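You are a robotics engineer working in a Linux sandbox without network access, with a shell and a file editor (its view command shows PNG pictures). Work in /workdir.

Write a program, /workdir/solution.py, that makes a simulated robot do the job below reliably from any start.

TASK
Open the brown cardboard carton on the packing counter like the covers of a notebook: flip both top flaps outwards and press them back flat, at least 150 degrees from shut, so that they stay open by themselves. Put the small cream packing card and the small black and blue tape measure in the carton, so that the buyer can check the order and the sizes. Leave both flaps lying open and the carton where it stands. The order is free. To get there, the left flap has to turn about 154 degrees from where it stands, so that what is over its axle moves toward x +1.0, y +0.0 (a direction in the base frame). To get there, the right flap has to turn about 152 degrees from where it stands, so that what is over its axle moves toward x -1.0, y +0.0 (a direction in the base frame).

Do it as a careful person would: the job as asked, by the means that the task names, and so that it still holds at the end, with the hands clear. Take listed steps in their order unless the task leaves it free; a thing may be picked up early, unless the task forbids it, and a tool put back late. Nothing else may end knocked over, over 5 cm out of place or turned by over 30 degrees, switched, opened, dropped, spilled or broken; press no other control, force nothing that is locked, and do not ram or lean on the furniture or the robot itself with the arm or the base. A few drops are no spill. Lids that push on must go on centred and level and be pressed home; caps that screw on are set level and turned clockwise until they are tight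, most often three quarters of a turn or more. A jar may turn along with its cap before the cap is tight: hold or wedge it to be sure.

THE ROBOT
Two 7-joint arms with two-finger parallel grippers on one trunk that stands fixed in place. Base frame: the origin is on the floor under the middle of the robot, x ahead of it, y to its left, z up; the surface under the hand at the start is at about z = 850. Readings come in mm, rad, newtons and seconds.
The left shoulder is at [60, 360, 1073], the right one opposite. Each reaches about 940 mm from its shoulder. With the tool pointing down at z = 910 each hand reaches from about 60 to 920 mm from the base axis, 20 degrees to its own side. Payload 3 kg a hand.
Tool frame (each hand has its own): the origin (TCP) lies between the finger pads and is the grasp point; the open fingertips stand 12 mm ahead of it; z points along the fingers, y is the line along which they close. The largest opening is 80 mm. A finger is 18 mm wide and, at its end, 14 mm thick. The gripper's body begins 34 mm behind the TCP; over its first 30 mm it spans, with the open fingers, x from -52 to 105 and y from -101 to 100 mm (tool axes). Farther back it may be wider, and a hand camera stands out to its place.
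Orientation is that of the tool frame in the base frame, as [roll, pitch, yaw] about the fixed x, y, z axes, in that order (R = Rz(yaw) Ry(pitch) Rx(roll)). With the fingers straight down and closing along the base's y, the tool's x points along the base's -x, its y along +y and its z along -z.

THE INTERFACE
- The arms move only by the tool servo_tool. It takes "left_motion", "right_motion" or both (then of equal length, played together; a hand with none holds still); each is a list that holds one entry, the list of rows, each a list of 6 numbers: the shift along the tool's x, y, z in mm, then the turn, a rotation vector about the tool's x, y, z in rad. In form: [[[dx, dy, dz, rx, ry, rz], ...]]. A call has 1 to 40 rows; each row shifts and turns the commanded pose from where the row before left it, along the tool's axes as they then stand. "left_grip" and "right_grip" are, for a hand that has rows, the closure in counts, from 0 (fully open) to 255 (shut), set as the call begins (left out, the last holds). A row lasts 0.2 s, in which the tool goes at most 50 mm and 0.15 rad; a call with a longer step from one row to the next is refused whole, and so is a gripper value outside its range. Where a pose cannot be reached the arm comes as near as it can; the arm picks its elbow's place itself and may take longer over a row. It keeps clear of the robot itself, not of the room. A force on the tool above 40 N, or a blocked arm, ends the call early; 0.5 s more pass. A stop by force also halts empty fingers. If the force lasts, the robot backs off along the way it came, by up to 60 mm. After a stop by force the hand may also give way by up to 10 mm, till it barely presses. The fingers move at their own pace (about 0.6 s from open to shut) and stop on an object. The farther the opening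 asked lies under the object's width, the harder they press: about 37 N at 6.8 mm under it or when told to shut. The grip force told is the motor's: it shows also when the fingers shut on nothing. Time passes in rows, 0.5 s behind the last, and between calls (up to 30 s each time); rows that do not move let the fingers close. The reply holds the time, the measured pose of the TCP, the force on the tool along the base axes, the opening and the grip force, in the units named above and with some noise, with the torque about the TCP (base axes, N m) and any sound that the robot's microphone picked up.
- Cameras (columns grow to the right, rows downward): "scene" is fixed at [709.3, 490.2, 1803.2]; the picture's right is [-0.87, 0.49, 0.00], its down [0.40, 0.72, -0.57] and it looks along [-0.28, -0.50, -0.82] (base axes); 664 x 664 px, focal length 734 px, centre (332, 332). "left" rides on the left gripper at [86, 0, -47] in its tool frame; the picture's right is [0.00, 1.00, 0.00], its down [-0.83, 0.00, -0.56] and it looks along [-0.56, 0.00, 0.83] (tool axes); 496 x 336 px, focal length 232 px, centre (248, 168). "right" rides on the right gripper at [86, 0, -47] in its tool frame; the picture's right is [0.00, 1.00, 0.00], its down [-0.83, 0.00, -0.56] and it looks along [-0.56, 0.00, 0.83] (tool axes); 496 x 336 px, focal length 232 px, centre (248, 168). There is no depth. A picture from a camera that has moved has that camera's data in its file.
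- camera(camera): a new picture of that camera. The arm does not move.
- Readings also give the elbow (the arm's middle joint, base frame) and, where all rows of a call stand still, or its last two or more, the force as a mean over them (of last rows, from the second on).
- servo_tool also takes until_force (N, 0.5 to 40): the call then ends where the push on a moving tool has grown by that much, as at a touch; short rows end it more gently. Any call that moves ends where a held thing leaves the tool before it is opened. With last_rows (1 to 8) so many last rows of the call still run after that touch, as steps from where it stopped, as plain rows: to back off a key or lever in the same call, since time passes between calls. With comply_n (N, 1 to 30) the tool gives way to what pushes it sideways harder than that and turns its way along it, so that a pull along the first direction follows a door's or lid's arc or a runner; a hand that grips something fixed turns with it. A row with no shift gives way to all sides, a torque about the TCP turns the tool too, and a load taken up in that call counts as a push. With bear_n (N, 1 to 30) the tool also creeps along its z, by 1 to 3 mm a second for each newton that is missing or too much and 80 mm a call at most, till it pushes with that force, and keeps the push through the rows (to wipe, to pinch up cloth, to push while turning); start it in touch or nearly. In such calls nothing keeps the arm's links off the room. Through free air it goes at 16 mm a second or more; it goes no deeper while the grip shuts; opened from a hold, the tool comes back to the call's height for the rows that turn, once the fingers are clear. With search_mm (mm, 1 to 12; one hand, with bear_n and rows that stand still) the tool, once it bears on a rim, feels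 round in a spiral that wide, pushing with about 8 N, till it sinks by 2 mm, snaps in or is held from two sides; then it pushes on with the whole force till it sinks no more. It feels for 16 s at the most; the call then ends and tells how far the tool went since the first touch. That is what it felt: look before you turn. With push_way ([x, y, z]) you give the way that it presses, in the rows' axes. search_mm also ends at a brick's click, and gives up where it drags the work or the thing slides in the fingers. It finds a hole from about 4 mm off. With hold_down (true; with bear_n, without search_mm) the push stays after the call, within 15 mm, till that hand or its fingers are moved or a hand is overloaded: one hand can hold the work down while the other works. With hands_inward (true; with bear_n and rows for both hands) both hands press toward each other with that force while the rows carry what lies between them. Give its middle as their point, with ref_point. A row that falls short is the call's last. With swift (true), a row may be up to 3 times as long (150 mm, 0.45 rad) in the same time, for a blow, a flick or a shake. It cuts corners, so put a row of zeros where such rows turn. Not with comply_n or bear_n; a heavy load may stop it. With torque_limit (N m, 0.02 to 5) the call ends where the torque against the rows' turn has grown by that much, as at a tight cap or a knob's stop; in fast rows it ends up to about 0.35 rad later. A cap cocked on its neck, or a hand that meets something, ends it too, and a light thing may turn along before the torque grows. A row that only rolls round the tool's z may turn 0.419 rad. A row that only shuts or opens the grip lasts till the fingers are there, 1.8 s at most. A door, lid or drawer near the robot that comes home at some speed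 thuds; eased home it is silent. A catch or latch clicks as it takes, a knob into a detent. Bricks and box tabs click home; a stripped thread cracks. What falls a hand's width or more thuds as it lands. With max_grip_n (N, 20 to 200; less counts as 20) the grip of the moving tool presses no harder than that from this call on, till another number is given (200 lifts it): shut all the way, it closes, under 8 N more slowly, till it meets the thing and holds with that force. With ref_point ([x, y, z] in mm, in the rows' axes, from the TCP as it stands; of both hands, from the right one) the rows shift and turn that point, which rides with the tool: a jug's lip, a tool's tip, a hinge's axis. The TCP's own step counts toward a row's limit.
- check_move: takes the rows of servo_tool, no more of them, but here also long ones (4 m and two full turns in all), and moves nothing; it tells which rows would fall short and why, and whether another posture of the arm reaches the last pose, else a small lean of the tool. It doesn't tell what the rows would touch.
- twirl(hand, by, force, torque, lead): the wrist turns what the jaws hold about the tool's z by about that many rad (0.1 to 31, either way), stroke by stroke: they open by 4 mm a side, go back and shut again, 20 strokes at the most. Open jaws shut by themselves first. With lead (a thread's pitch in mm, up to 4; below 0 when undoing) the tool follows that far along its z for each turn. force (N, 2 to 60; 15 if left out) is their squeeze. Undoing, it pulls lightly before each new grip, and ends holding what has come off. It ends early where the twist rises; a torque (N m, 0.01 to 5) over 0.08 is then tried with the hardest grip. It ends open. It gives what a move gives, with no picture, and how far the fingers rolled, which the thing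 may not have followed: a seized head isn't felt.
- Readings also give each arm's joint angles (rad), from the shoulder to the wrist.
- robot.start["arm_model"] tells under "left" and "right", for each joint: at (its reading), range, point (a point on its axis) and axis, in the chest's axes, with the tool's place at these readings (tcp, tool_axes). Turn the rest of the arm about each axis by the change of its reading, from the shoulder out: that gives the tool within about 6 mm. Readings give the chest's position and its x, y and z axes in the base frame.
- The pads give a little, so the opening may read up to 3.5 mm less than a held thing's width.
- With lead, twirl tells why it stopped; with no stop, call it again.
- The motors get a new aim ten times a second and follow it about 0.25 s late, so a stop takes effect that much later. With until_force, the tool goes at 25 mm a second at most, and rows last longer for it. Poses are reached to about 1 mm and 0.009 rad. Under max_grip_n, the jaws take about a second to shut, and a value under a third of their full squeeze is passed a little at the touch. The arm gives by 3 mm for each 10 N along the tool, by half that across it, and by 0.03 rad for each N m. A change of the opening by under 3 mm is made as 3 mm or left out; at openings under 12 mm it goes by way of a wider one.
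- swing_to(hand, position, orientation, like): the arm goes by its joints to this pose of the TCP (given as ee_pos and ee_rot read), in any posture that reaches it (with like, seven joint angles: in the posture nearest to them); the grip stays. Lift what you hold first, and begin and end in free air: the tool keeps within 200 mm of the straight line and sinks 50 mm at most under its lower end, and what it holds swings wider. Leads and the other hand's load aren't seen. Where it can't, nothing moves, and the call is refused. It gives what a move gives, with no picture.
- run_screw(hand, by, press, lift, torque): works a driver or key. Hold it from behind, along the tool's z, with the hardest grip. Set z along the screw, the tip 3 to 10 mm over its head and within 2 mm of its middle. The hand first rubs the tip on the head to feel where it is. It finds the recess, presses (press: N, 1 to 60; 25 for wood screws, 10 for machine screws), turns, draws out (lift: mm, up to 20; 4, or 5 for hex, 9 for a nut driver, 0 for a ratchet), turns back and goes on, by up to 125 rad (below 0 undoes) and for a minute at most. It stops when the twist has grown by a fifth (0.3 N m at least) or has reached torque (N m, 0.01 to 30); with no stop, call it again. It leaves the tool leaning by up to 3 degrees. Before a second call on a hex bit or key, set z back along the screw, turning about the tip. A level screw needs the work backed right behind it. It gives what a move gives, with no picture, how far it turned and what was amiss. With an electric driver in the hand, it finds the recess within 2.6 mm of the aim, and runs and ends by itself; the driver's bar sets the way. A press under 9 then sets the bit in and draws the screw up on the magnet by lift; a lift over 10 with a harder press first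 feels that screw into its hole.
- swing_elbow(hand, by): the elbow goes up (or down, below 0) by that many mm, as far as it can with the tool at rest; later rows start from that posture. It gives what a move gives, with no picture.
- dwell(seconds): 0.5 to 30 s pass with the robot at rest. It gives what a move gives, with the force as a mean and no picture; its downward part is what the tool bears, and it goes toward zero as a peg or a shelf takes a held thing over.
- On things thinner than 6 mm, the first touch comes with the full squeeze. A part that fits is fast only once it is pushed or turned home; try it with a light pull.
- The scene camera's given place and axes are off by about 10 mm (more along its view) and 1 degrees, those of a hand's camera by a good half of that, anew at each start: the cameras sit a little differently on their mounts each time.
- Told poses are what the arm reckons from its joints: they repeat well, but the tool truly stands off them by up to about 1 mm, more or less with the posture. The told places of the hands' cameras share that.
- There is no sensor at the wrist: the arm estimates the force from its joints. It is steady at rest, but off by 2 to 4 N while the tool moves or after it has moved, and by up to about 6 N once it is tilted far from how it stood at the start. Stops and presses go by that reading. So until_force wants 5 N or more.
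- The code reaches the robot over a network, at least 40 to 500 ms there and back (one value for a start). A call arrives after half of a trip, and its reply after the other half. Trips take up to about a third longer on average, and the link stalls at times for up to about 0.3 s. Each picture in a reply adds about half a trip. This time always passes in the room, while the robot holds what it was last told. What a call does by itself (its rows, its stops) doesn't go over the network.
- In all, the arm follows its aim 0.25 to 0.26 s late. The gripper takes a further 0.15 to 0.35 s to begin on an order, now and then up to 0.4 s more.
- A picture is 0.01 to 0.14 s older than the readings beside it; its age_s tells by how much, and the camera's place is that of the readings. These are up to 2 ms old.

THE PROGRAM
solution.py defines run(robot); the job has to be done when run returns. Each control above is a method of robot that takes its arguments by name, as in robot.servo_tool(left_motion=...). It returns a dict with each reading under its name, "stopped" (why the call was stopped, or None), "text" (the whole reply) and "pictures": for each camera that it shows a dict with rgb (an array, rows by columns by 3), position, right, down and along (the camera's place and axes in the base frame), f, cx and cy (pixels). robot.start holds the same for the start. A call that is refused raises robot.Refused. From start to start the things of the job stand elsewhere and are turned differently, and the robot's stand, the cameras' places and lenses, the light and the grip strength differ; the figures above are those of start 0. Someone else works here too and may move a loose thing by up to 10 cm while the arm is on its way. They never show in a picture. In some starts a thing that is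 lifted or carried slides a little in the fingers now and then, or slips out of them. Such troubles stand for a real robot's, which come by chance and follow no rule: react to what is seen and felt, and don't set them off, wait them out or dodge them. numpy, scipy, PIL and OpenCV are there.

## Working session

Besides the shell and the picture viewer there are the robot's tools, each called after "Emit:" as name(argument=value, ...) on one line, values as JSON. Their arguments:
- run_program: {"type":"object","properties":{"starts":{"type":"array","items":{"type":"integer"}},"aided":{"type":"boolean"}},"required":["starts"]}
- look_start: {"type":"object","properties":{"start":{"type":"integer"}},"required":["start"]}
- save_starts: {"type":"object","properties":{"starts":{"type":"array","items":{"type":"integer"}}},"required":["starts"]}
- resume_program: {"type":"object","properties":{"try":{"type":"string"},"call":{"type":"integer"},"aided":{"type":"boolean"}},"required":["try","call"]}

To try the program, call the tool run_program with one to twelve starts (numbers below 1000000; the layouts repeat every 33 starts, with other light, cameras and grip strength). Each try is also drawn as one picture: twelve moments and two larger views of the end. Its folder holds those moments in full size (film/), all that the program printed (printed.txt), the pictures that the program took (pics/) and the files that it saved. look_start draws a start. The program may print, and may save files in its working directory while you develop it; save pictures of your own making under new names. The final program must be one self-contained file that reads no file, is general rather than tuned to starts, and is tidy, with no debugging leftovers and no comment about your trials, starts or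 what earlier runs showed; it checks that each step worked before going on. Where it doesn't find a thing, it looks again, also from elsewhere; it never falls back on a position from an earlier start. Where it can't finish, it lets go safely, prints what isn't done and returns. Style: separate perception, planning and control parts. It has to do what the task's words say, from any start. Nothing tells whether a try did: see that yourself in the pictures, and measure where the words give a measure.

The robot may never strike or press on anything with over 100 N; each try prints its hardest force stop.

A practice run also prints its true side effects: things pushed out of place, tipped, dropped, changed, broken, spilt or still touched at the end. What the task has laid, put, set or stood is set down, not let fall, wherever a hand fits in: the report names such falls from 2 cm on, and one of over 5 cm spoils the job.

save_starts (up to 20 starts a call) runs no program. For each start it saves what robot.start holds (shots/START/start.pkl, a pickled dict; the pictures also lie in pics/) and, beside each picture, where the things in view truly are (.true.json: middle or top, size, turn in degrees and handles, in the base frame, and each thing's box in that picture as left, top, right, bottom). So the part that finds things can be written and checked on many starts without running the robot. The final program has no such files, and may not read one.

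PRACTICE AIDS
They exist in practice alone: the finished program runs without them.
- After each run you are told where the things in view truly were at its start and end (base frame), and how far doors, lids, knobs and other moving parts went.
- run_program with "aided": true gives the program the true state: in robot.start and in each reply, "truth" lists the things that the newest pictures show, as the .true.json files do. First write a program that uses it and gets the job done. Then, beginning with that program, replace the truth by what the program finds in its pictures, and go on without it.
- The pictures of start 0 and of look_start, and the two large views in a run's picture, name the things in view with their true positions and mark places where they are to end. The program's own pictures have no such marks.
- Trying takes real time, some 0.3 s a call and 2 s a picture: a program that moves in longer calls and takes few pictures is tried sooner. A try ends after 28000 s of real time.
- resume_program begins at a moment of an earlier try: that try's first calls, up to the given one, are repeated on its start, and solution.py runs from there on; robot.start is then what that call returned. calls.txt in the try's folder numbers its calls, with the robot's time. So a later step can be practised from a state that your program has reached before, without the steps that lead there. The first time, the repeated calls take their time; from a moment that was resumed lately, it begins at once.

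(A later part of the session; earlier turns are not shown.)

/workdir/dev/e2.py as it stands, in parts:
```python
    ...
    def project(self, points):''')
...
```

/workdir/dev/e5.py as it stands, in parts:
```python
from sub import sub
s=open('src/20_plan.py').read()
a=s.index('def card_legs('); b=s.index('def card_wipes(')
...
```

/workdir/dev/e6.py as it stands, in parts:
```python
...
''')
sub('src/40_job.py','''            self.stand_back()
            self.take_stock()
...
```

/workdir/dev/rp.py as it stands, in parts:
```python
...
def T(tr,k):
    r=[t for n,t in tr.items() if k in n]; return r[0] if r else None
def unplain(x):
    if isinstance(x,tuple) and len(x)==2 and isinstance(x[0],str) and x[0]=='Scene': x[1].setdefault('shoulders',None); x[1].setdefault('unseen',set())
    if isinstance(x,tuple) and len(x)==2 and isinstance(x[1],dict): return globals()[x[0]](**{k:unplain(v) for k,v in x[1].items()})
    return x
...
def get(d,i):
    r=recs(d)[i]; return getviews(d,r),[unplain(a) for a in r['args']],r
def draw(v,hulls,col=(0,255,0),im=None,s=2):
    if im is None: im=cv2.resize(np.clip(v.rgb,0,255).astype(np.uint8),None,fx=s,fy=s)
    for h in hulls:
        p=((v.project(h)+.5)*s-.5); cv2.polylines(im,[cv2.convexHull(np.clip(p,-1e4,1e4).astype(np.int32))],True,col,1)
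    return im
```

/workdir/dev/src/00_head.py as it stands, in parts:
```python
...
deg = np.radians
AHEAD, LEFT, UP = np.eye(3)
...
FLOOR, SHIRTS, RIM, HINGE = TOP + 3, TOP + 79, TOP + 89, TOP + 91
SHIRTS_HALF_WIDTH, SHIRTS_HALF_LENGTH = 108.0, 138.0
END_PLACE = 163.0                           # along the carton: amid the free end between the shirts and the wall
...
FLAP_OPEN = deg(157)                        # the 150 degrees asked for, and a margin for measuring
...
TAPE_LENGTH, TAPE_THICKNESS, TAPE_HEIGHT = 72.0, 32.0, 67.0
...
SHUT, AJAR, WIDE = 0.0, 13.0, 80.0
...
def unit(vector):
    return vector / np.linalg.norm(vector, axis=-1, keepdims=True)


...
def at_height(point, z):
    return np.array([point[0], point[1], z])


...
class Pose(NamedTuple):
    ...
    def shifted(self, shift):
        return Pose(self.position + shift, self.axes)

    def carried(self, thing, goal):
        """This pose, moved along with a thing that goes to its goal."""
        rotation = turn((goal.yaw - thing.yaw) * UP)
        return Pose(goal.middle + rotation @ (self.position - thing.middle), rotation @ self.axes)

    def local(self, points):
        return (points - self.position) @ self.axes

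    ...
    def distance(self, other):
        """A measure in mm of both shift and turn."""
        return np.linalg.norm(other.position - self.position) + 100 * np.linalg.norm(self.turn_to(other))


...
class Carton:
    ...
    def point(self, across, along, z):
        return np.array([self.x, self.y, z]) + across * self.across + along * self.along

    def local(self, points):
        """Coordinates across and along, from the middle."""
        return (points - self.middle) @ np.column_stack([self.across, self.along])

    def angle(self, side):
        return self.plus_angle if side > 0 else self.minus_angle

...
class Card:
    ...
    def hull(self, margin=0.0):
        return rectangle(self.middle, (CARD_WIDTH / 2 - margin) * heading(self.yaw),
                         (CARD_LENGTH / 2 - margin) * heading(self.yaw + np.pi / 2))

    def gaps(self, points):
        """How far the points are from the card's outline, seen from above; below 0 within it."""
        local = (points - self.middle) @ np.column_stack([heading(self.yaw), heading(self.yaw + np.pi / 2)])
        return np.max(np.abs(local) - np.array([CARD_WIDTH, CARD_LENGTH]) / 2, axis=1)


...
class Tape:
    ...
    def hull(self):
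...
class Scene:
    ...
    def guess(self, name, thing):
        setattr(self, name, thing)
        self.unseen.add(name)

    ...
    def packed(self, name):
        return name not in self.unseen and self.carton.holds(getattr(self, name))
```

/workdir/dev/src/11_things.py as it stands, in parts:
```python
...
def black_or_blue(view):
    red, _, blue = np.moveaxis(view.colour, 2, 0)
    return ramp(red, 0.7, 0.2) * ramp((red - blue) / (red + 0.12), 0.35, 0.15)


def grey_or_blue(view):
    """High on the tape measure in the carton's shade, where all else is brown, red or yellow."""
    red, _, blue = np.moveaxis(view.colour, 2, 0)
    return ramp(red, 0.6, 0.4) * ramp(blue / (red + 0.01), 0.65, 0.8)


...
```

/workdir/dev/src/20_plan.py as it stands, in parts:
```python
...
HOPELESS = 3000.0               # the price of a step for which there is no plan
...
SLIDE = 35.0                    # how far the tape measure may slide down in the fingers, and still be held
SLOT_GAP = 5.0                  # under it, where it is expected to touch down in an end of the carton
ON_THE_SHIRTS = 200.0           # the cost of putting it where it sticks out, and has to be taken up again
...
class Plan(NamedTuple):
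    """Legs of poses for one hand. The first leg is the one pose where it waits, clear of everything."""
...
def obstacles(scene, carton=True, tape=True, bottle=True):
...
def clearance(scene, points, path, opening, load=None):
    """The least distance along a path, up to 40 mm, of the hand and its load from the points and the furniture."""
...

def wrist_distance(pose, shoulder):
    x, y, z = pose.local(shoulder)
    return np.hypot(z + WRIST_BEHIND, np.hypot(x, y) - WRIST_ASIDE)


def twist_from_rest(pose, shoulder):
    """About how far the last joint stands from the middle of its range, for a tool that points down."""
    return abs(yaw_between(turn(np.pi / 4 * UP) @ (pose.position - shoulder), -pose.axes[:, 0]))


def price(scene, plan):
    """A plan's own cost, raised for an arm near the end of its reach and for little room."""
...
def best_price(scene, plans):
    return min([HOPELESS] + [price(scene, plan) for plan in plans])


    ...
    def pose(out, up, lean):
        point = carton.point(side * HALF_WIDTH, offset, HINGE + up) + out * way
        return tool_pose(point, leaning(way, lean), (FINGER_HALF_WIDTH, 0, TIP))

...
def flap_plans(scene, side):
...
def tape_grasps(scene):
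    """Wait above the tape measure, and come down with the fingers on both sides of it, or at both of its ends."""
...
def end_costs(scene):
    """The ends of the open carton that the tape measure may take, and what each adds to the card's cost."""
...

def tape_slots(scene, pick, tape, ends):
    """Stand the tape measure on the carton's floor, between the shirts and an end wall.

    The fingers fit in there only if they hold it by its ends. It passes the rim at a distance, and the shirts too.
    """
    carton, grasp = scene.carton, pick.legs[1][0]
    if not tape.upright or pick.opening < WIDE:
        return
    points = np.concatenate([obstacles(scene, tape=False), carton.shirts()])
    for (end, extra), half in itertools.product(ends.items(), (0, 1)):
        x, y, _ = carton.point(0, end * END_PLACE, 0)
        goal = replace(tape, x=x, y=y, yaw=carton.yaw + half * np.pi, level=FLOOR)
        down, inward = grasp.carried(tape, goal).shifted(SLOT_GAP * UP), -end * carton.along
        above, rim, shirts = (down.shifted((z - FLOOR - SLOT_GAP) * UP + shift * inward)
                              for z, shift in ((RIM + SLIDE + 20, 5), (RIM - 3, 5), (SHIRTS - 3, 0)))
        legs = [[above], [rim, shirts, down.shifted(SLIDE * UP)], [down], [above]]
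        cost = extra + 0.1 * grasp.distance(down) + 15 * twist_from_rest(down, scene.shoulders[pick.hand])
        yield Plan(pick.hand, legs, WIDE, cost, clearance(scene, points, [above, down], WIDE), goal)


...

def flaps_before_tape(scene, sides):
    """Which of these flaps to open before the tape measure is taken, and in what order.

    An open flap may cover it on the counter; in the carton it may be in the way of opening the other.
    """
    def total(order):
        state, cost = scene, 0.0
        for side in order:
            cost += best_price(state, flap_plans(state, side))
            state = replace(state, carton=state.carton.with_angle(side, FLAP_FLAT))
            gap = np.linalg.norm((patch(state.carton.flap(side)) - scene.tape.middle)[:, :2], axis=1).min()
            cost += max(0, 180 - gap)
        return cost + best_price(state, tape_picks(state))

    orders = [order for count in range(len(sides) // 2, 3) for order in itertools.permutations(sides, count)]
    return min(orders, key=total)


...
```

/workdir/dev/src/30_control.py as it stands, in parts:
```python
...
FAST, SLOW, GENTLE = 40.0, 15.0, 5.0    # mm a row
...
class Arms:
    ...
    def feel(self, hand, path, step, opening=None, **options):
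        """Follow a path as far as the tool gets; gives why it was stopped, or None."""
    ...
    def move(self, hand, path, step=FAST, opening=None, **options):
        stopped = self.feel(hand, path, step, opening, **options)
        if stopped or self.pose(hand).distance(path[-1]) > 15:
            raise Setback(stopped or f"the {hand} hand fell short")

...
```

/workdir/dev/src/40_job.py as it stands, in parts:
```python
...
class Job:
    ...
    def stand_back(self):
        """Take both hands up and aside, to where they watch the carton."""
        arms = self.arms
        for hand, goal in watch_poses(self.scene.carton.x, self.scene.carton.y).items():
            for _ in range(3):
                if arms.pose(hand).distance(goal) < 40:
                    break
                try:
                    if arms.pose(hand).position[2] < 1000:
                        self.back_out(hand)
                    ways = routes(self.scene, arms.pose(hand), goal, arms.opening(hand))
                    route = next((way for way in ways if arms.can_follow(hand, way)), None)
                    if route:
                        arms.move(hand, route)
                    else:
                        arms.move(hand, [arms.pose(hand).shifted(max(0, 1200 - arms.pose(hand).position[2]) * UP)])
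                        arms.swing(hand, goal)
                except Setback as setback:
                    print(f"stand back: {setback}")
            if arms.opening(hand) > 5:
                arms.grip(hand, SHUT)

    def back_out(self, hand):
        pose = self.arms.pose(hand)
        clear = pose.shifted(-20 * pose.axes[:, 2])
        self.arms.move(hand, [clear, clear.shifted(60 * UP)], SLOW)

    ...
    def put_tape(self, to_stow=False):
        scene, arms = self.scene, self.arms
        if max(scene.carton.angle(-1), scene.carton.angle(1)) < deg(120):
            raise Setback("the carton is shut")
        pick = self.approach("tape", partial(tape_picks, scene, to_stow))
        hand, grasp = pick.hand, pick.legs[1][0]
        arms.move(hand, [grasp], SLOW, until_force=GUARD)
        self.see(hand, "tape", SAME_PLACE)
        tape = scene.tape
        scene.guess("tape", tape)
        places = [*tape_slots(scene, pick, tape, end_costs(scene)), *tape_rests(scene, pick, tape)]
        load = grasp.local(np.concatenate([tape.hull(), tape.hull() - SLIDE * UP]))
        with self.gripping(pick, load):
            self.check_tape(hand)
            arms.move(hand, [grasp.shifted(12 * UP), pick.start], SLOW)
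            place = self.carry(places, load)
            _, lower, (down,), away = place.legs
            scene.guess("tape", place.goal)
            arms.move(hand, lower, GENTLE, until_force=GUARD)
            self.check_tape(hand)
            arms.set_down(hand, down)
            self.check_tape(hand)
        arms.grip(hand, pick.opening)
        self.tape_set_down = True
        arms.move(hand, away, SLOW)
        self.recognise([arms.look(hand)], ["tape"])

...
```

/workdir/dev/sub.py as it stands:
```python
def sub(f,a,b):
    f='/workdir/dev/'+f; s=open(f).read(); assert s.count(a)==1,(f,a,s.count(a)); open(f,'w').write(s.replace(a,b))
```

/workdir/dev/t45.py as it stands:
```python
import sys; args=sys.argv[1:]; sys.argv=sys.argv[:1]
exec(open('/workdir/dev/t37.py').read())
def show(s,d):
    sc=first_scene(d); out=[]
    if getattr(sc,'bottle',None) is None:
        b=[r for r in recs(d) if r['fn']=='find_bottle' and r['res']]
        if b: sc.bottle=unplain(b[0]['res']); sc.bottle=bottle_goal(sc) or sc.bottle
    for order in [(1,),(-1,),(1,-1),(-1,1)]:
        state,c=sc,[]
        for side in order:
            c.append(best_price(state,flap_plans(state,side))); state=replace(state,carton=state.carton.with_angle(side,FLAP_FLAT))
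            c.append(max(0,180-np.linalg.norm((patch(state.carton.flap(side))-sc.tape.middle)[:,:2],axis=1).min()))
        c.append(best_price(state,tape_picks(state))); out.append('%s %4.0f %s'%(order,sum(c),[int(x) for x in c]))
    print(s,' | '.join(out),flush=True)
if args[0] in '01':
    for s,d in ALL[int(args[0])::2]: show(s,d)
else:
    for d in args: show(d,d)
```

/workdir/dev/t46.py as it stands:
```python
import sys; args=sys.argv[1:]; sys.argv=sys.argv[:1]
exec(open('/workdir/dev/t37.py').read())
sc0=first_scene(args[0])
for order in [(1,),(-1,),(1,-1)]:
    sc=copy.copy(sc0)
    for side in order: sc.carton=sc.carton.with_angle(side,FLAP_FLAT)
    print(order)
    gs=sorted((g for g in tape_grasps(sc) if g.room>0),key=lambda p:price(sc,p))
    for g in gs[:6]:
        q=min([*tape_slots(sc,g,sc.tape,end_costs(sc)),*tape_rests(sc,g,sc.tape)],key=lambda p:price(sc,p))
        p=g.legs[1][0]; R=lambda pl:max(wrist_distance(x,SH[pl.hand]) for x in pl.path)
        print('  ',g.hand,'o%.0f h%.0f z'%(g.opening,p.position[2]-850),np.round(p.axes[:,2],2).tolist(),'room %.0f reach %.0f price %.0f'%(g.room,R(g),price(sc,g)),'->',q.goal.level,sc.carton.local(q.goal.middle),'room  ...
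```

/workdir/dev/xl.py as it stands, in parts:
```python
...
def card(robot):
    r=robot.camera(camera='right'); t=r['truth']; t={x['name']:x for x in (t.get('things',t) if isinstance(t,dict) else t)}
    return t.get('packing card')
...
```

View /workdir/runs/055_start120/film.png

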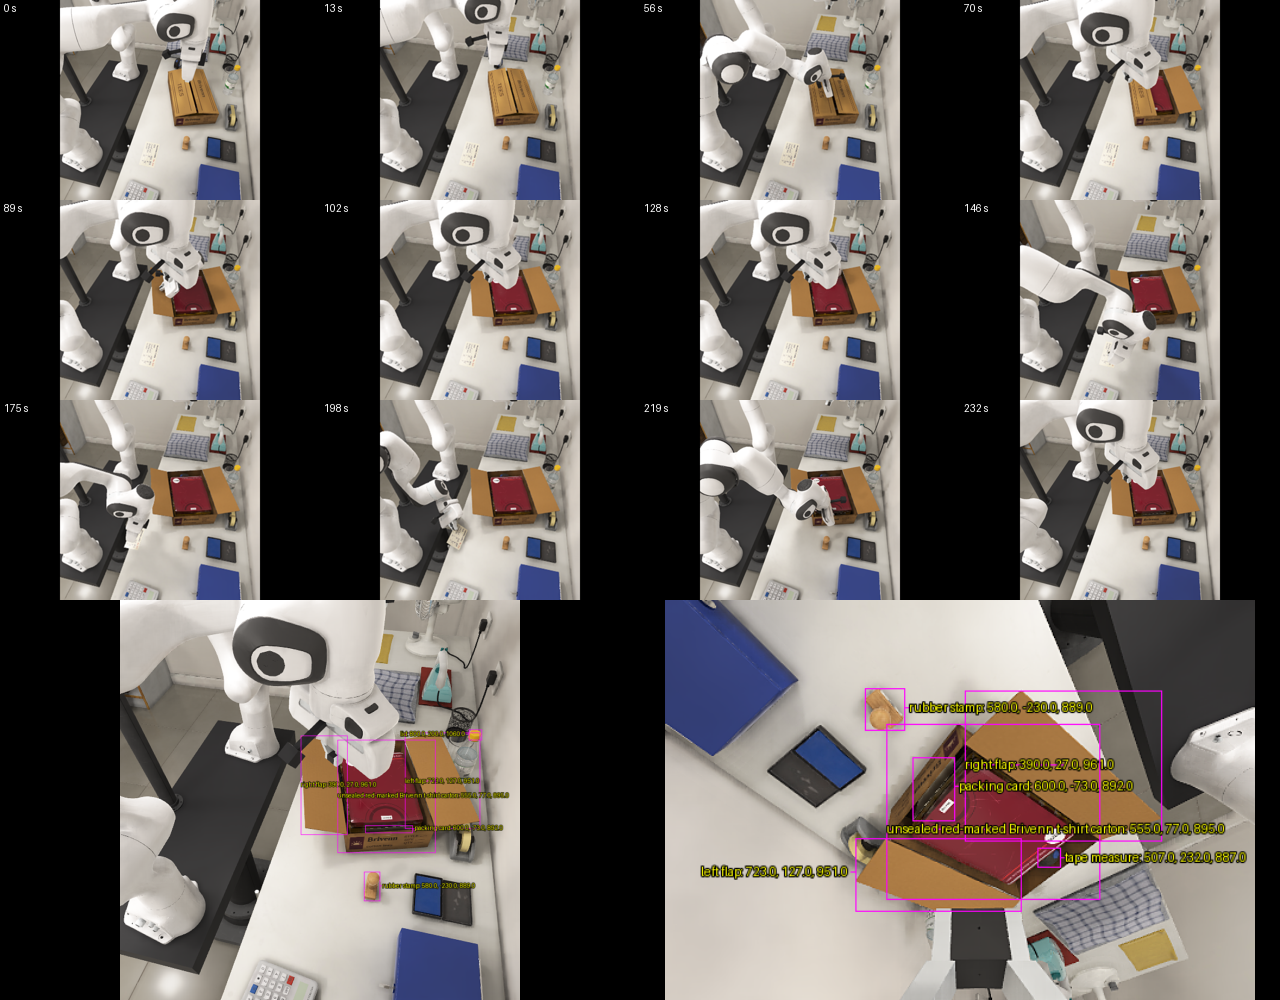

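```bash
cd /workdir; grep -v '^      check' runs/055_start122/log.txt | cut -c1-190 | sed -n '42,130p' | grep -n ' l \|put_\|SETB\|plan left\|find_tape' | head -50
```

```text
1:  SETBACK there is no room for the hand, or no arm reaches
4:    [15] find_tape 2 [806.4 302.5 883.5] 118 True err [-0.6 -1.5  0.5 -4.3] 0.1s
7:put_tape
8:    plan left [820.2 309.7 973.4] z [-0.18, -0.1, -0.98] cost 302 room 3 open 80 2.0s
9:      #89  89.3 l 14 [819.4 311.3 974.3] F [2.6, 0.1, -0.6] w 80.0 q [ 0.   1.1 -0.1  0.5  0.1  1.7  0.5] ez 1127.9 
10:    [18] find_tape 1 [806.8 303.5 883.5] 123 True err [-0.2 -0.5  0.5  1.4] 0.2s
11:  SETBACK there is no room for the hand, or no arm reaches
12:      #108  93.4 l 7 [819.4 311.2 974.3] F [2.7, 0.2, -0.6] w 80.0 q [ 0.   1.1 -0.1  0.5  0.1  1.7  0.5] ez 1127.9 
13:      #109  94.2 l 7 [819.2 311.1 977.5] F [1.9, 0.2, -0.4] w 80.0 q [ 0.   1.1 -0.   0.5  0.1  1.7  0.5] ez 1132.1 
14:      #110  95.0 l 6 [818.8 312.1 982.2] F [2.3, 0.2, -1.1] w 80.0 q [ 0.   1.1 -0.   0.5  0.1  1.7  0.5] ez 1132.1 
15:      #111  96.8 l 3 [818.8 311.7 982. ] F [2.5, 0.5, -0.5] w 0.0 q [ 0.   1.1 -0.   0.5  0.1  1.7  0.5] ez 1132.1 
18:    [20] find_tape 2 [806.9 304.  883.5] 123 True err [-0.1 -0.   0.5  1.3] 0.5s
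21:put_tape
22:    plan left [819.9 312.6 973.4] z [-0.17, -0.11, -0.98] cost 303 room 3 open 80 2.6s
23:      #115 100.6 l 1 [819.5 312.5 973.3] F [0.6, 0.0, -1.0] w 80.0 q [0.  1.1 0.1 0.6 0.1 1.6 0.6] ez 1148.2 
24:    [23] find_tape 1 [806.5 303.9 883.5] 124 True err [-0.5 -0.1  0.5  1.7] 0.3s
25:    plan left [819.5 312.6 973.4] z [-0.17, -0.12, -0.98] cost 303 room 3 open 80 2.5s
26:      #118 103.2 l 1 [819.5 312.4 973.7] F [0.3, 0.1, -0.8] w 80.0 q [0.  1.1 0.1 0.6 0.1 1.6 0.6] ez 1148.2 
27:      #119 106.8 l 6 [806.7 304.2 900.6] F [1.5, 0.5, 0.2] w 80.0 q [0.  1.  0.1 0.9 0.1 1.4 0.6] ez 1178.0 
28:    [24] find_tape 1 None 0.3s
29:  SETBACK the tape is not where it was
30:      #121 109.2 l 7 [809.9 306.  978.8] F [1.4, 0.0, -1.2] w 80.0 q [0.  1.  0.1 0.8 0.1 1.6 0.6] ez 1181.0 
31:      #123 114.0 l 19 [ 533.1  334.  1300.8] F [0.8, 1.1, 0.1] w 80.0 q [-0.  -0.3  0.1  1.8  0.   1.5 -0.9] ez 1399.0 
32:      #124 116.0 l 3 [ 533.1  333.9 1300.8] F [0.8, 0.9, 0.0] w 0.0 q [-0.  -0.3  0.1  1.8  0.   1.5 -0.9] ez 1399.0 
35:    [26] find_tape 2 [806.4 302.4 883.5] 118 True err [-0.6 -1.6  0.5 -3.7] 0.2s
38:put_tape
39:    plan left [820.1 309.8 973.4] z [-0.18, -0.1, -0.98] cost 303 room 3 open 80 2.6s
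40:      #128 122.3 l 14 [817.2 310.5 972.6] F [1.5, 0.3, -0.8] w 80.0 q [0.  1.2 0.  0.5 0.1 1.7 0.5] ez 1123.9 
41:    [29] find_tape 1 [806.2 303.9 883.5] 125 True err [-0.8 -0.1  0.5  2.6] 0.3s
42:    plan left [819.1 312.8 973.4] z [-0.17, -0.12, -0.98] cost 300 room 5 open 80 2.0s
43:      #131 125.0 l 1 [820.8 312.2 973.1] F [1.4, 0.7, -1.1] w 80.0 q [0.  1.1 0.1 0.5 0.1 1.7 0.7] ez 1133.0 
44:      #132 128.6 l 5 [807.2 304.5 900.4] F [1.0, 0.5, -0.3] w 80.0 q [-0.   1.   0.1  1.   0.   1.4  0.6] ez 1179.0 
45:    [30] find_tape 1 None 0.3s
46:      #134 131.2 l 3 [807.2 304.6 900.5] F [1.0, 0.4, -0.4] w 67.6 q [-0.   1.   0.1  1.   0.   1.4  0.6] ez 1178.0 
47:      #135 133.2 l 6 [818.5 313.2 973.1] F [1.0, -0.6, -3.5] w 67.6 q [-0.   1.1  0.1  0.6  0.   1.6  0.6] ez 1146.9 
48:      #174 139.1 l 1 [808.1 304.2 970.1] F [1.4, 0.5, -4.2] w 67.6 q [-0.   0.9  0.1  0.9  0.   1.5  0.7] ez 1193.9 
49:      #175 140.4 l 3 [806.3 303.7 935.6] F [1.0, -0.5, -3.0] w 67.6 q [-0.   1.   0.1  0.9  0.1  1.4  0.6] ez 1190.0 
50:      #176 145.2 l 21 [808.  305.  900.5] F [0.5, -0.4, -1.9] w 67.6 q [-0.   1.   0.1  0.9  0.1  1.4  0.6] ez 1175.9 stopped in row 21 (left hand): the force on the tool changed by as much 
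51:      #177 146.8 l 3 [807.9 305.  900.5] F [0.6, -0.3, 0.4] w 79.7 q [-0.   1.   0.1  0.9  0.1  1.4  0.6] ez 1175.9 
52:  SETBACK there is no room for the hand, or no arm reaches
53:      #178 148.8 l 7 [811.7 306.9 979.4] F [0.8, 0.4, -0.5] w 79.7 q [-0.   1.   0.1  0.7  0.1  1.6  0.7] ez 1176.8 
54:      #180 153.2 l 18 [ 532.7  336.1 1300.1] F [0.9, 0.8, 1.3] w 79.7 q [-0.1 -0.3  0.1  1.8  0.1  1.5 -1. ] ez 1399.0 
55:      #181 155.2 l 3 [ 532.6  336.1 1300.2] F [0.8, 1.1, 1.2] w 0.0 q [-0.1 -0.3  0.1  1.8  0.1  1.5 -1. ] ez 1399.0 
58:    [32] find_tape 2 [806.9 302.9 883.5] 119 True err [-1.1 -2.1  0.5 -3.2] 0.3s
61:put_card
```

```bash
cd /workdir; time python3 dev/t45.py 055_start122; python3 dev/t46.py 055_start122
```

```text
055_start122 (1,) 1119 [39, 0, 1079] | (-1,)  990 [82, 144, 763] | (1, -1)  945 [39, 0, 82, 144, 678] | (-1, 1)  937 [82, 144, 32, 0, 678]
(1,)
   left o80 h42 z [-0.0, -0.0, -1.0] room 17 reach 670 price 12 -> 929.0 [56. 84.] room 40 reach 743 cost 405 price 1067
   left o54 h46 z [0.0, -0.0, -1.0] room 24 reach 670 price 21 -> 929.0 [56. 84.] room 20 reach 744 cost 385 price 1068
   left o80 h46 z [-0.0, -0.0, -1.0] room 18 reach 670 price 24 -> 929.0 [56. 84.] room 40 reach 744 cost 405 price 1088
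   left o54 h46 z [-0.0, 0.0, -1.0] room 24 reach 670 price 26 -> 929.0 [56. 84.] room 20 reach 744 cost 382 price 1065
   left o54 h52 z [0.0, -0.0, -1.0] room 25 reach 671 price 33 -> 929.0 [56. 84.] room 21 reach 745 cost 385 price 1100
   left o54 h46 z [0.11, -0.18, -0.98] room 29 reach 638 price 34 -> 929.0 [56. 84.] room 19 reach 715 cost 426 price 498
(-1,)
   left o80 h50 z [-0.18, -0.11, -0.98] room 2 reach 722 price 428 -> 929.0 [-56.  84.] room 40 reach 630 cost 335 price 335
   left o80 h50 z [-0.29, -0.18, -0.94] room 7 reach 756 price 1029 -> 929.0 [-56.  84.] room 40 reach 608 cost 335 price 335
   left o80 h46 z [-0.29, -0.18, -0.94] room 4 reach 755 price 1065 -> 929.0 [-56.  84.] room 40 reach 607 cost 335 price 335
   left o80 h50 z [-0.29, -0.18, -0.94] room 7 reach 756 price 1073 -> 929.0 [-56.  84.] room 25 reach 608 cost 335 price 335
   left o80 h42 z [-0.29, -0.18, -0.94] room 2 reach 755 price 1100 -> 929.0 [-56.  84.] room 40 reach 607 cost 335 price 335
   left o80 h42 z [-0.29, -0.18, -0.94] room 3 reach 755 price 1131 -> 929.0 [-56.  84.] room 17 reach 607 cost 335 price 343
(1, -1)
   left o80 h50 z [-0.18, -0.11, -0.98] room 2 reach 722 price 428 -> 853.0 [  0. 163.] room 11 reach 718 cost 97 price 250
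   left o80 h50 z [-0.29, -0.18, -0.94] room 7 reach 756 price 1029 -> 853.0 [  0. 163.] room 11 reach 698 cost 97 price 159
   left o80 h46 z [-0.29, -0.18, -0.94] room 4 reach 755 price 1065 -> 853.0 [  0. 163.] room 7 reach 697 cost 97 price 168
   left o80 h50 z [-0.29, -0.18, -0.94] room 7 reach 756 price 1073 -> 929.0 [-56.  84.] room 25 reach 608 cost 293 price 293
   left o80 h42 z [-0.29, -0.18, -0.94] room 2 reach 755 price 1100 -> 853.0 [  0. 163.] room 4 reach 696 cost 97 price 249
   left o80 h42 z [-0.29, -0.18, -0.94] room 3 reach 755 price 1131 -> 929.0 [-56.  84.] room 17 reach 607 cost 293 price 302
real	0m4.687s
user	0m4.781s
sys	0m0.056s
```

```bash
cd /workdir/dev; cat > e1.py <<'EOF'
from sub import sub
s=open('src/20_plan.py').read()
a=s.index('def tape_slots'); b=s.index('def flaps_before_tape')
new='''def tape_on_shirts(scene, side, end, quarter):
    carton, tape = scene.carton, scene.tape
    depth = (TAPE_THICKNESS if tape.upright else TAPE_HEIGHT, TAPE_LENGTH)[quarter % 2]
    x, y, _ = carton.point(side * 56, end * (SHIRTS_HALF_LENGTH - 18 - depth / 2), 0)
    return replace(tape, x=x, y=y, yaw=carton.yaw + quarter * np.pi / 2, level=SHIRTS)


def corner_costs(scene):
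    """The open corners of the carton, and what the tape measure adds to the other steps' cost if it rests there."""
    carton, costs = scene.carton, {}
    for side, end in itertools.product((-1, 1), (-1, 1)):
        if carton.angle(side) > deg(120):
            after = replace(scene, tape=tape_on_shirts(scene, side, end, 1), unseen=set())
            on_card = scene.packed("card") and scene.card.gaps(after.tape.hull()).min() < 10
            flap = best_price(after, flap_plans(after, -side)) if carton.angle(-side) < FLAP_OPEN else 0
            costs[side, end] = ON_THE_SHIRTS + 200 * on_card + flap
    return costs


def tape_slots(scene, pick, ends):
    """Stand the tape measure on the carton's floor, between the shirts and an end wall.

    The fingers fit in there only if they hold it by its ends. It passes the rim at a distance, and the shirts too.
    """
    carton, tape, grasp = scene.carton, scene.tape, pick.legs[1][0]
    if not tape.upright or pick.opening < WIDE:
        return
    points = np.concatenate([obstacles(scene, tape=False), carton.shirts()])
    for (end, extra), half in itertools.product(ends.items(), (0, 1)):
        x, y, _ = carton.point(0, end * END_PLACE, 0)
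        goal = replace(tape, x=x, y=y, yaw=carton.yaw + half * np.pi, level=FLOOR)
        down, inward = grasp.carried(tape, goal).shifted(SLOT_GAP * UP), -end * carton.along
        above, rim, shirts = (down.shifted((z - FLOOR - SLOT_GAP) * UP + shift * inward)
                              for z, shift in ((RIM + SLIDE + 20, 5), (RIM - 3, 5), (SHIRTS - 3, 0)))
        legs = [[above], [rim, shirts, down.shifted(SLIDE * UP)], [down], [above]]
        cost = extra + 0.1 * grasp.distance(down) + 15 * twist_from_rest(down, scene.shoulders[pick.hand])
        yield Plan(pick.hand, legs, WIDE, cost, clearance(scene, points, [above, down], WIDE), goal)


def tape_rests(scene, pick, corners):
    """Put the tape measure on the shirts, in a corner of the carton."""
    points, grasp = obstacles(scene, tape=False), pick.legs[1][0]
    for ((side, end), extra), quarter in itertools.product(corners.items(), range(4)):
        goal = tape_on_shirts(scene, side, end, quarter)
        down = grasp.carried(scene.tape, goal)
        near = down.shifted(SLIDE * UP)
        legs = [[near.shifted(35 * UP)], [near], [down], [down.shifted(-70 * down.axes[:, 2])]]
        cost = extra + 0.2 * grasp.distance(down) + 15 * twist_from_rest(down, scene.shoulders[pick.hand])
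        yield Plan(pick.hand, legs, pick.opening, cost, clearance(scene, points, [legs[0][0], down], pick.opening), goal)


def tape_picks(scene, to_stow=False):
    """The grasps, each dearer by what it then costs its hand to put the tape measure in, or to stow it in an end."""
    ends, corners = end_costs(scene), {} if to_stow else corner_costs(scene)
    for grasp in tape_grasps(scene):
        if price(scene, grasp) < HOPELESS:
            extra = best_price(scene, tape_slots(scene, grasp, ends))
            if extra > ON_THE_SHIRTS:
                extra = min(extra, best_price(scene, tape_rests(scene, grasp, corners)))
            if extra < HOPELESS:
                yield grasp._replace(cost=grasp.cost + extra)


'''
open('src/20_plan.py','w').write(s[:a]+new+s[b:])
sub('src/40_job.py','''        tape = scene.tape
        scene.guess("tape", tape)
        places = [*tape_slots(scene, pick, tape, end_costs(scene)), *tape_rests(scene, pick, tape)]
        load = grasp.local(np.concatenate([tape.hull(), tape.hull() - SLIDE * UP]))
''','''        scene.unseen.add("tape")
        places = [*tape_slots(scene, pick, end_costs(scene)), *tape_rests(scene, pick, corner_costs(scene))]
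        load = grasp.local(np.concatenate([scene.tape.hull(), scene.tape.hull() - SLIDE * UP]))
''')
sub('src/40_job.py','''                        arms.move(hand, [arms.pose(hand).shifted(max(0, 1200 - arms.pose(hand).position[2]) * UP)])
''','''                        arms.move(hand, [aloft(arms.pose(hand), arms.shoulders[hand])])
''')
sub('src/40_job.py','''self.arms.move(hand, [clear, clear.shifted(60 * UP)], SLOW)''','''self.arms.feel(hand, [clear, clear.shifted(60 * UP)], SLOW)''')
sub('src/20_plan.py','''def wrist_distance(''','''def aloft(pose, shoulder):
    """The pose raised above all things, and drawn in if it is far from the shoulder."""
    rise, outward = max(0, 1200 - pose.position[2]), at_height(pose.position - shoulder, 0)
    return pose.shifted(rise * UP - np.clip(np.linalg.norm(outward) - 450, 0, rise) * unit(outward))


def wrist_distance(''')
EOF
python3 e1.py
sed -i 's/tape_slots(sc,\([pg]\),sc.tape,end_costs(sc)),\*tape_rests(sc,\([pg]\),sc.tape)/tape_slots(sc,\1,end_costs(sc)),*tape_rests(sc,\2,corner_costs(sc))/' t37.py t46.py
cd ..; time python3 dev/t45.py 055_start122; (python3 dev/t37.py 0 > /tmp/a0.txt & python3 dev/t37.py 1 > /tmp/a1.txt; wait); sort -n /tmp/a0.txt /tmp/a1.txt
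```

```text
055_start122 (1,)  472 [39, 0, 433] | (-1,)  990 [82, 144, 763] | (1, -1)  945 [39, 0, 82, 144, 678] | (-1, 1)  937 [82, 144, 32, 0, 678]
 0 (1, -1) 9s l o80 h42 lean 12 room 32 price 135 -> SLOT end  1 room 10 price  82
 1 (1,) 4s r o80 h42 lean 12 room  7 price 379 -> rest end  1 room 40 price 321  THEN l o80 h42 lean 12 room 40 price 109 -> SLOT end  1 room 10 price  90
 2 (-1, 1) 5s l o80 h42 lean 12 room 10 price 154 -> SLOT end  1 room 10 price 100
 3 (1, -1) 13s l o80 h42 lean 12 room 36 price 122 -> SLOT end  1 room 10 price 105
 4 (1,) 4s l o54 h46 lean  0 room 23 price 308 -> rest end  1 room 40 price 294  THEN l o80 h42 lean 12 room 17 price 124 -> SLOT end -1 room 10 price  86
 5 (-1, 1) 7s l o80 h46 lean 20 room 10 price 194 -> SLOT end  1 room  7 price 122
 6 (-1,) 6s l o54 h46 lean  0 room 40 price 381 -> rest end  1 room 40 price 376  THEN l o80 h42 lean 12 room 17 price 109 -> SLOT end  1 room 10 price  80
 7 (1, -1) 9s l o80 h42 lean 12 room  8 price 176 -> SLOT end  1 room 10 price 110
 8 (1, -1) 9s l o80 h42 lean 12 room 30 price 147 -> SLOT end  1 room 10 price 107
 9 (1, -1) 10s l o80 h42 lean 12 room 36 price 130 -> SLOT end -1 room 10 price 110
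10 (1, -1) 15s l o80 h50 lean 12 room  7 price 205 -> SLOT end  1 room 11 price  85
11 (1,) 7s l o54 h46 lean  0 room 40 price 373 -> rest end  1 room 20 price 358  THEN r o80 h42 lean 12 room 40 price 126 -> SLOT end  1 room 10 price 102
12 (1,) 6s l o80 h42 lean 35 room 40 price 448 -> rest end  1 room 20 price 396  THEN r o80 h46 lean 20 room 40 price 235 -> SLOT end  1 room  7 price 137
13 (1, -1) 23s l o80 h42 lean 12 room 40 price 124 -> SLOT end  1 room 10 price  87
14 (1, -1) 19s l o80 h42 lean 12 room 40 price 144 -> SLOT end -1 room 10 price 114
15 (1,) 10s l o54 h46 lean 35 room 13 price 354 -> rest end  1 room 40 price 288  THEN r o80 h42 lean 12 room 17 price  98 -> SLOT end -1 room 10 price  75
16 (1, -1) 19s l o80 h42 lean 12 room 16 price 158 -> SLOT end  1 room 10 price  93
18 (1, -1) 13s l o80 h42 lean 12 room 23 price 117 -> SLOT end  1 room 10 price 101
19 (1, -1) 20s l o80 h42 lean 12 room 40 price 145 -> SLOT end -1 room 10 price 127
20 (1, -1) 12s l o80 h42 lean 12 room 17 price 126 -> SLOT end  1 room 10 price  98
21 (1, -1) 23s l o80 h42 lean 12 room 40 price 117 -> SLOT end  1 room 10 price  84
22 (1,) 11s l o80 h42 lean  0 room 40 price 360 -> rest end  1 room 40 price 351  THEN l o80 h42 lean 12 room 40 price 124 -> SLOT end  1 room 10 price  98
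23 (1,) 7s l o54 h46 lean 35 room 40 price 432 -> rest end  1 room 23 price 374  THEN l o80 h46 lean 20 room 20 price 248 -> SLOT end  1 room  7 price 130
24 (1, -1) 22s l o80 h42 lean 12 room 40 price 143 -> SLOT end  1 room 10 price  99
25 (-1, 1) 13s l o80 h42 lean 12 room 13 price 243 -> SLOT end  1 room 10 price 164
26 (1, -1) 10s l o80 h42 lean 12 room 17 price 131 -> SLOT end -1 room 10 price 102
27 (1, -1) 16s l o80 h46 lean 20 room  9 price 181 -> SLOT end  1 room  7 price 109
28 (1, -1) 16s l o80 h42 lean 12 room 29 price 135 -> SLOT end -1 room 10 price 111
real	0m5.320s
user	0m5.433s
sys	0m0.060s
```

```bash
cd /workdir; grep -n 'find_tape\|put_tape' runs/055_start110/log.txt runs/055_start121/log.txt | cut -c1-150; cat > dev/t47.py <<'EOF'
exec(open('/workdir/dev/rp.py').read())
rows=[]
for d,i in [('055_start110',13),('055_start110',18),('055_start121',20),('055_start121',25)]:
    views,args,r=get(d,i); res=unplain(r['res']); t=T(r['truth'],'tape measure'); row=[]
    for v in views:
        c=v.project(np.array(t['centre'],float)).astype(int)
        def crop(im,s=1):
            im=np.pad(im,((60*s,60*s),(60*s,60*s),(0,0))); return cv2.resize(im[(c[1]+25)*s:(c[1]+95)*s,(c[0]+25)*s:(c[0]+95)*s],(210,210),interpolation=cv2.INTER_NEAREST)
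        g=lambda x:np.dstack([(x*255).astype(np.uint8)]*3)
        row+= [crop(draw(v,[res.hull()] if res else [],s=3),3),crop(g(black_or_blue(v))),crop(g(grey_or_blue(v)))]
    rows.append(np.hstack(row))
cv2.imwrite('/workdir/dev/a.png',np.vstack(rows)[...,::-1])
EOF
python3 dev/t47.py
```

```text
runs/055_start110/log.txt:4:    [3] find_tape 12 [558.8 362.  883.5] 105 True err [ 0.8  1.   0.5 -1.9] 7.9s
runs/055_start110/log.txt:20:    [6] find_tape 2 [559.4 362.3 883.5] 106 True err [ 1.4  1.3  0.5 -1.5] 0.3s
runs/055_start110/log.txt:23:put_tape
runs/055_start110/log.txt:26:    [9] find_tape 1 [558.2 361.2 883.5] 107 True err [ 0.2  0.2  0.5 -0.3] 0.1s
runs/055_start110/log.txt:30:    [10] find_tape 1 [558.5 361.1 883.5] 107 True err [ 0.5  0.1  0.5 -0.4] 0.1s
runs/055_start110/log.txt:39:    [11] find_tape 1 [688.4  28.  962.5] 119 True err [-1.6 -2.   1.5 -3. ] 0.1s
runs/055_start110/log.txt:44:    [13] find_tape 2 [700.   37.7 945. ] 103 False err [ 10.    7.7 -16.  -19.3] 1.0s
runs/055_start110/log.txt:62:    [18] find_tape 2 [699.3  38.2 945. ] 93 False err [ 11.3   8.2 -16.  -29.4] 0.1s
runs/055_start110/log.txt:129:    [34] find_tape 2 [699.6  38.8 945. ] 101 False err [ 11.6   8.8 -16.  -21.3] 0.1s
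runs/055_start121/log.txt:4:    [3] find_tape 12 [384.7 333.2 883.5] 130 True err [-0.3  1.2  0.5 -2.3] 1.2s
runs/055_start121/log.txt:23:    [8] find_tape 2 [385.  333.9 883.5] 131 True err [-0.   1.9  0.5 -1.3] 0.2s
runs/055_start121/log.txt:41:    [13] find_tape 2 [385.  333.9 883.5] 131 True err [-0.   1.9  0.5 -0.9] 0.2s
runs/055_start121/log.txt:44:put_tape
runs/055_start121/log.txt:47:    [16] find_tape 1 [383.9 332.3 883.5] 131 True err [-1.1  0.3  0.5 -1. ] 0.1s
runs/055_start121/log.txt:51:    [17] find_tape 1 [384.8 332.6 883.5] 132 True err [-0.2  0.6  0.5  0.1] 0.1s
runs/055_start121/log.txt:60:    [18] find_tape 1 [704.5 211.5 962.5] 160 True err [-1.5 -1.5  1.5 -0.2] 0.1s
runs/055_start121/log.txt:65:    [20] find_tape 2 [705.4 216.3 962.5] 162 True err [-0.6  3.3  1.5  1.5] 1.7s
runs/055_start121/log.txt:83:    [25] find_tape 2 [710.8 209.5 945. ] 67 False err [  6.8  -3.5 -16.   86.6] 0.9s
runs/055_start121/log.txt:138:    [38] find_tape 2 [714.4 211.4 945. ] 312 False err [ 10.4  -2.6 -16.  -26.8] 0.8s
```

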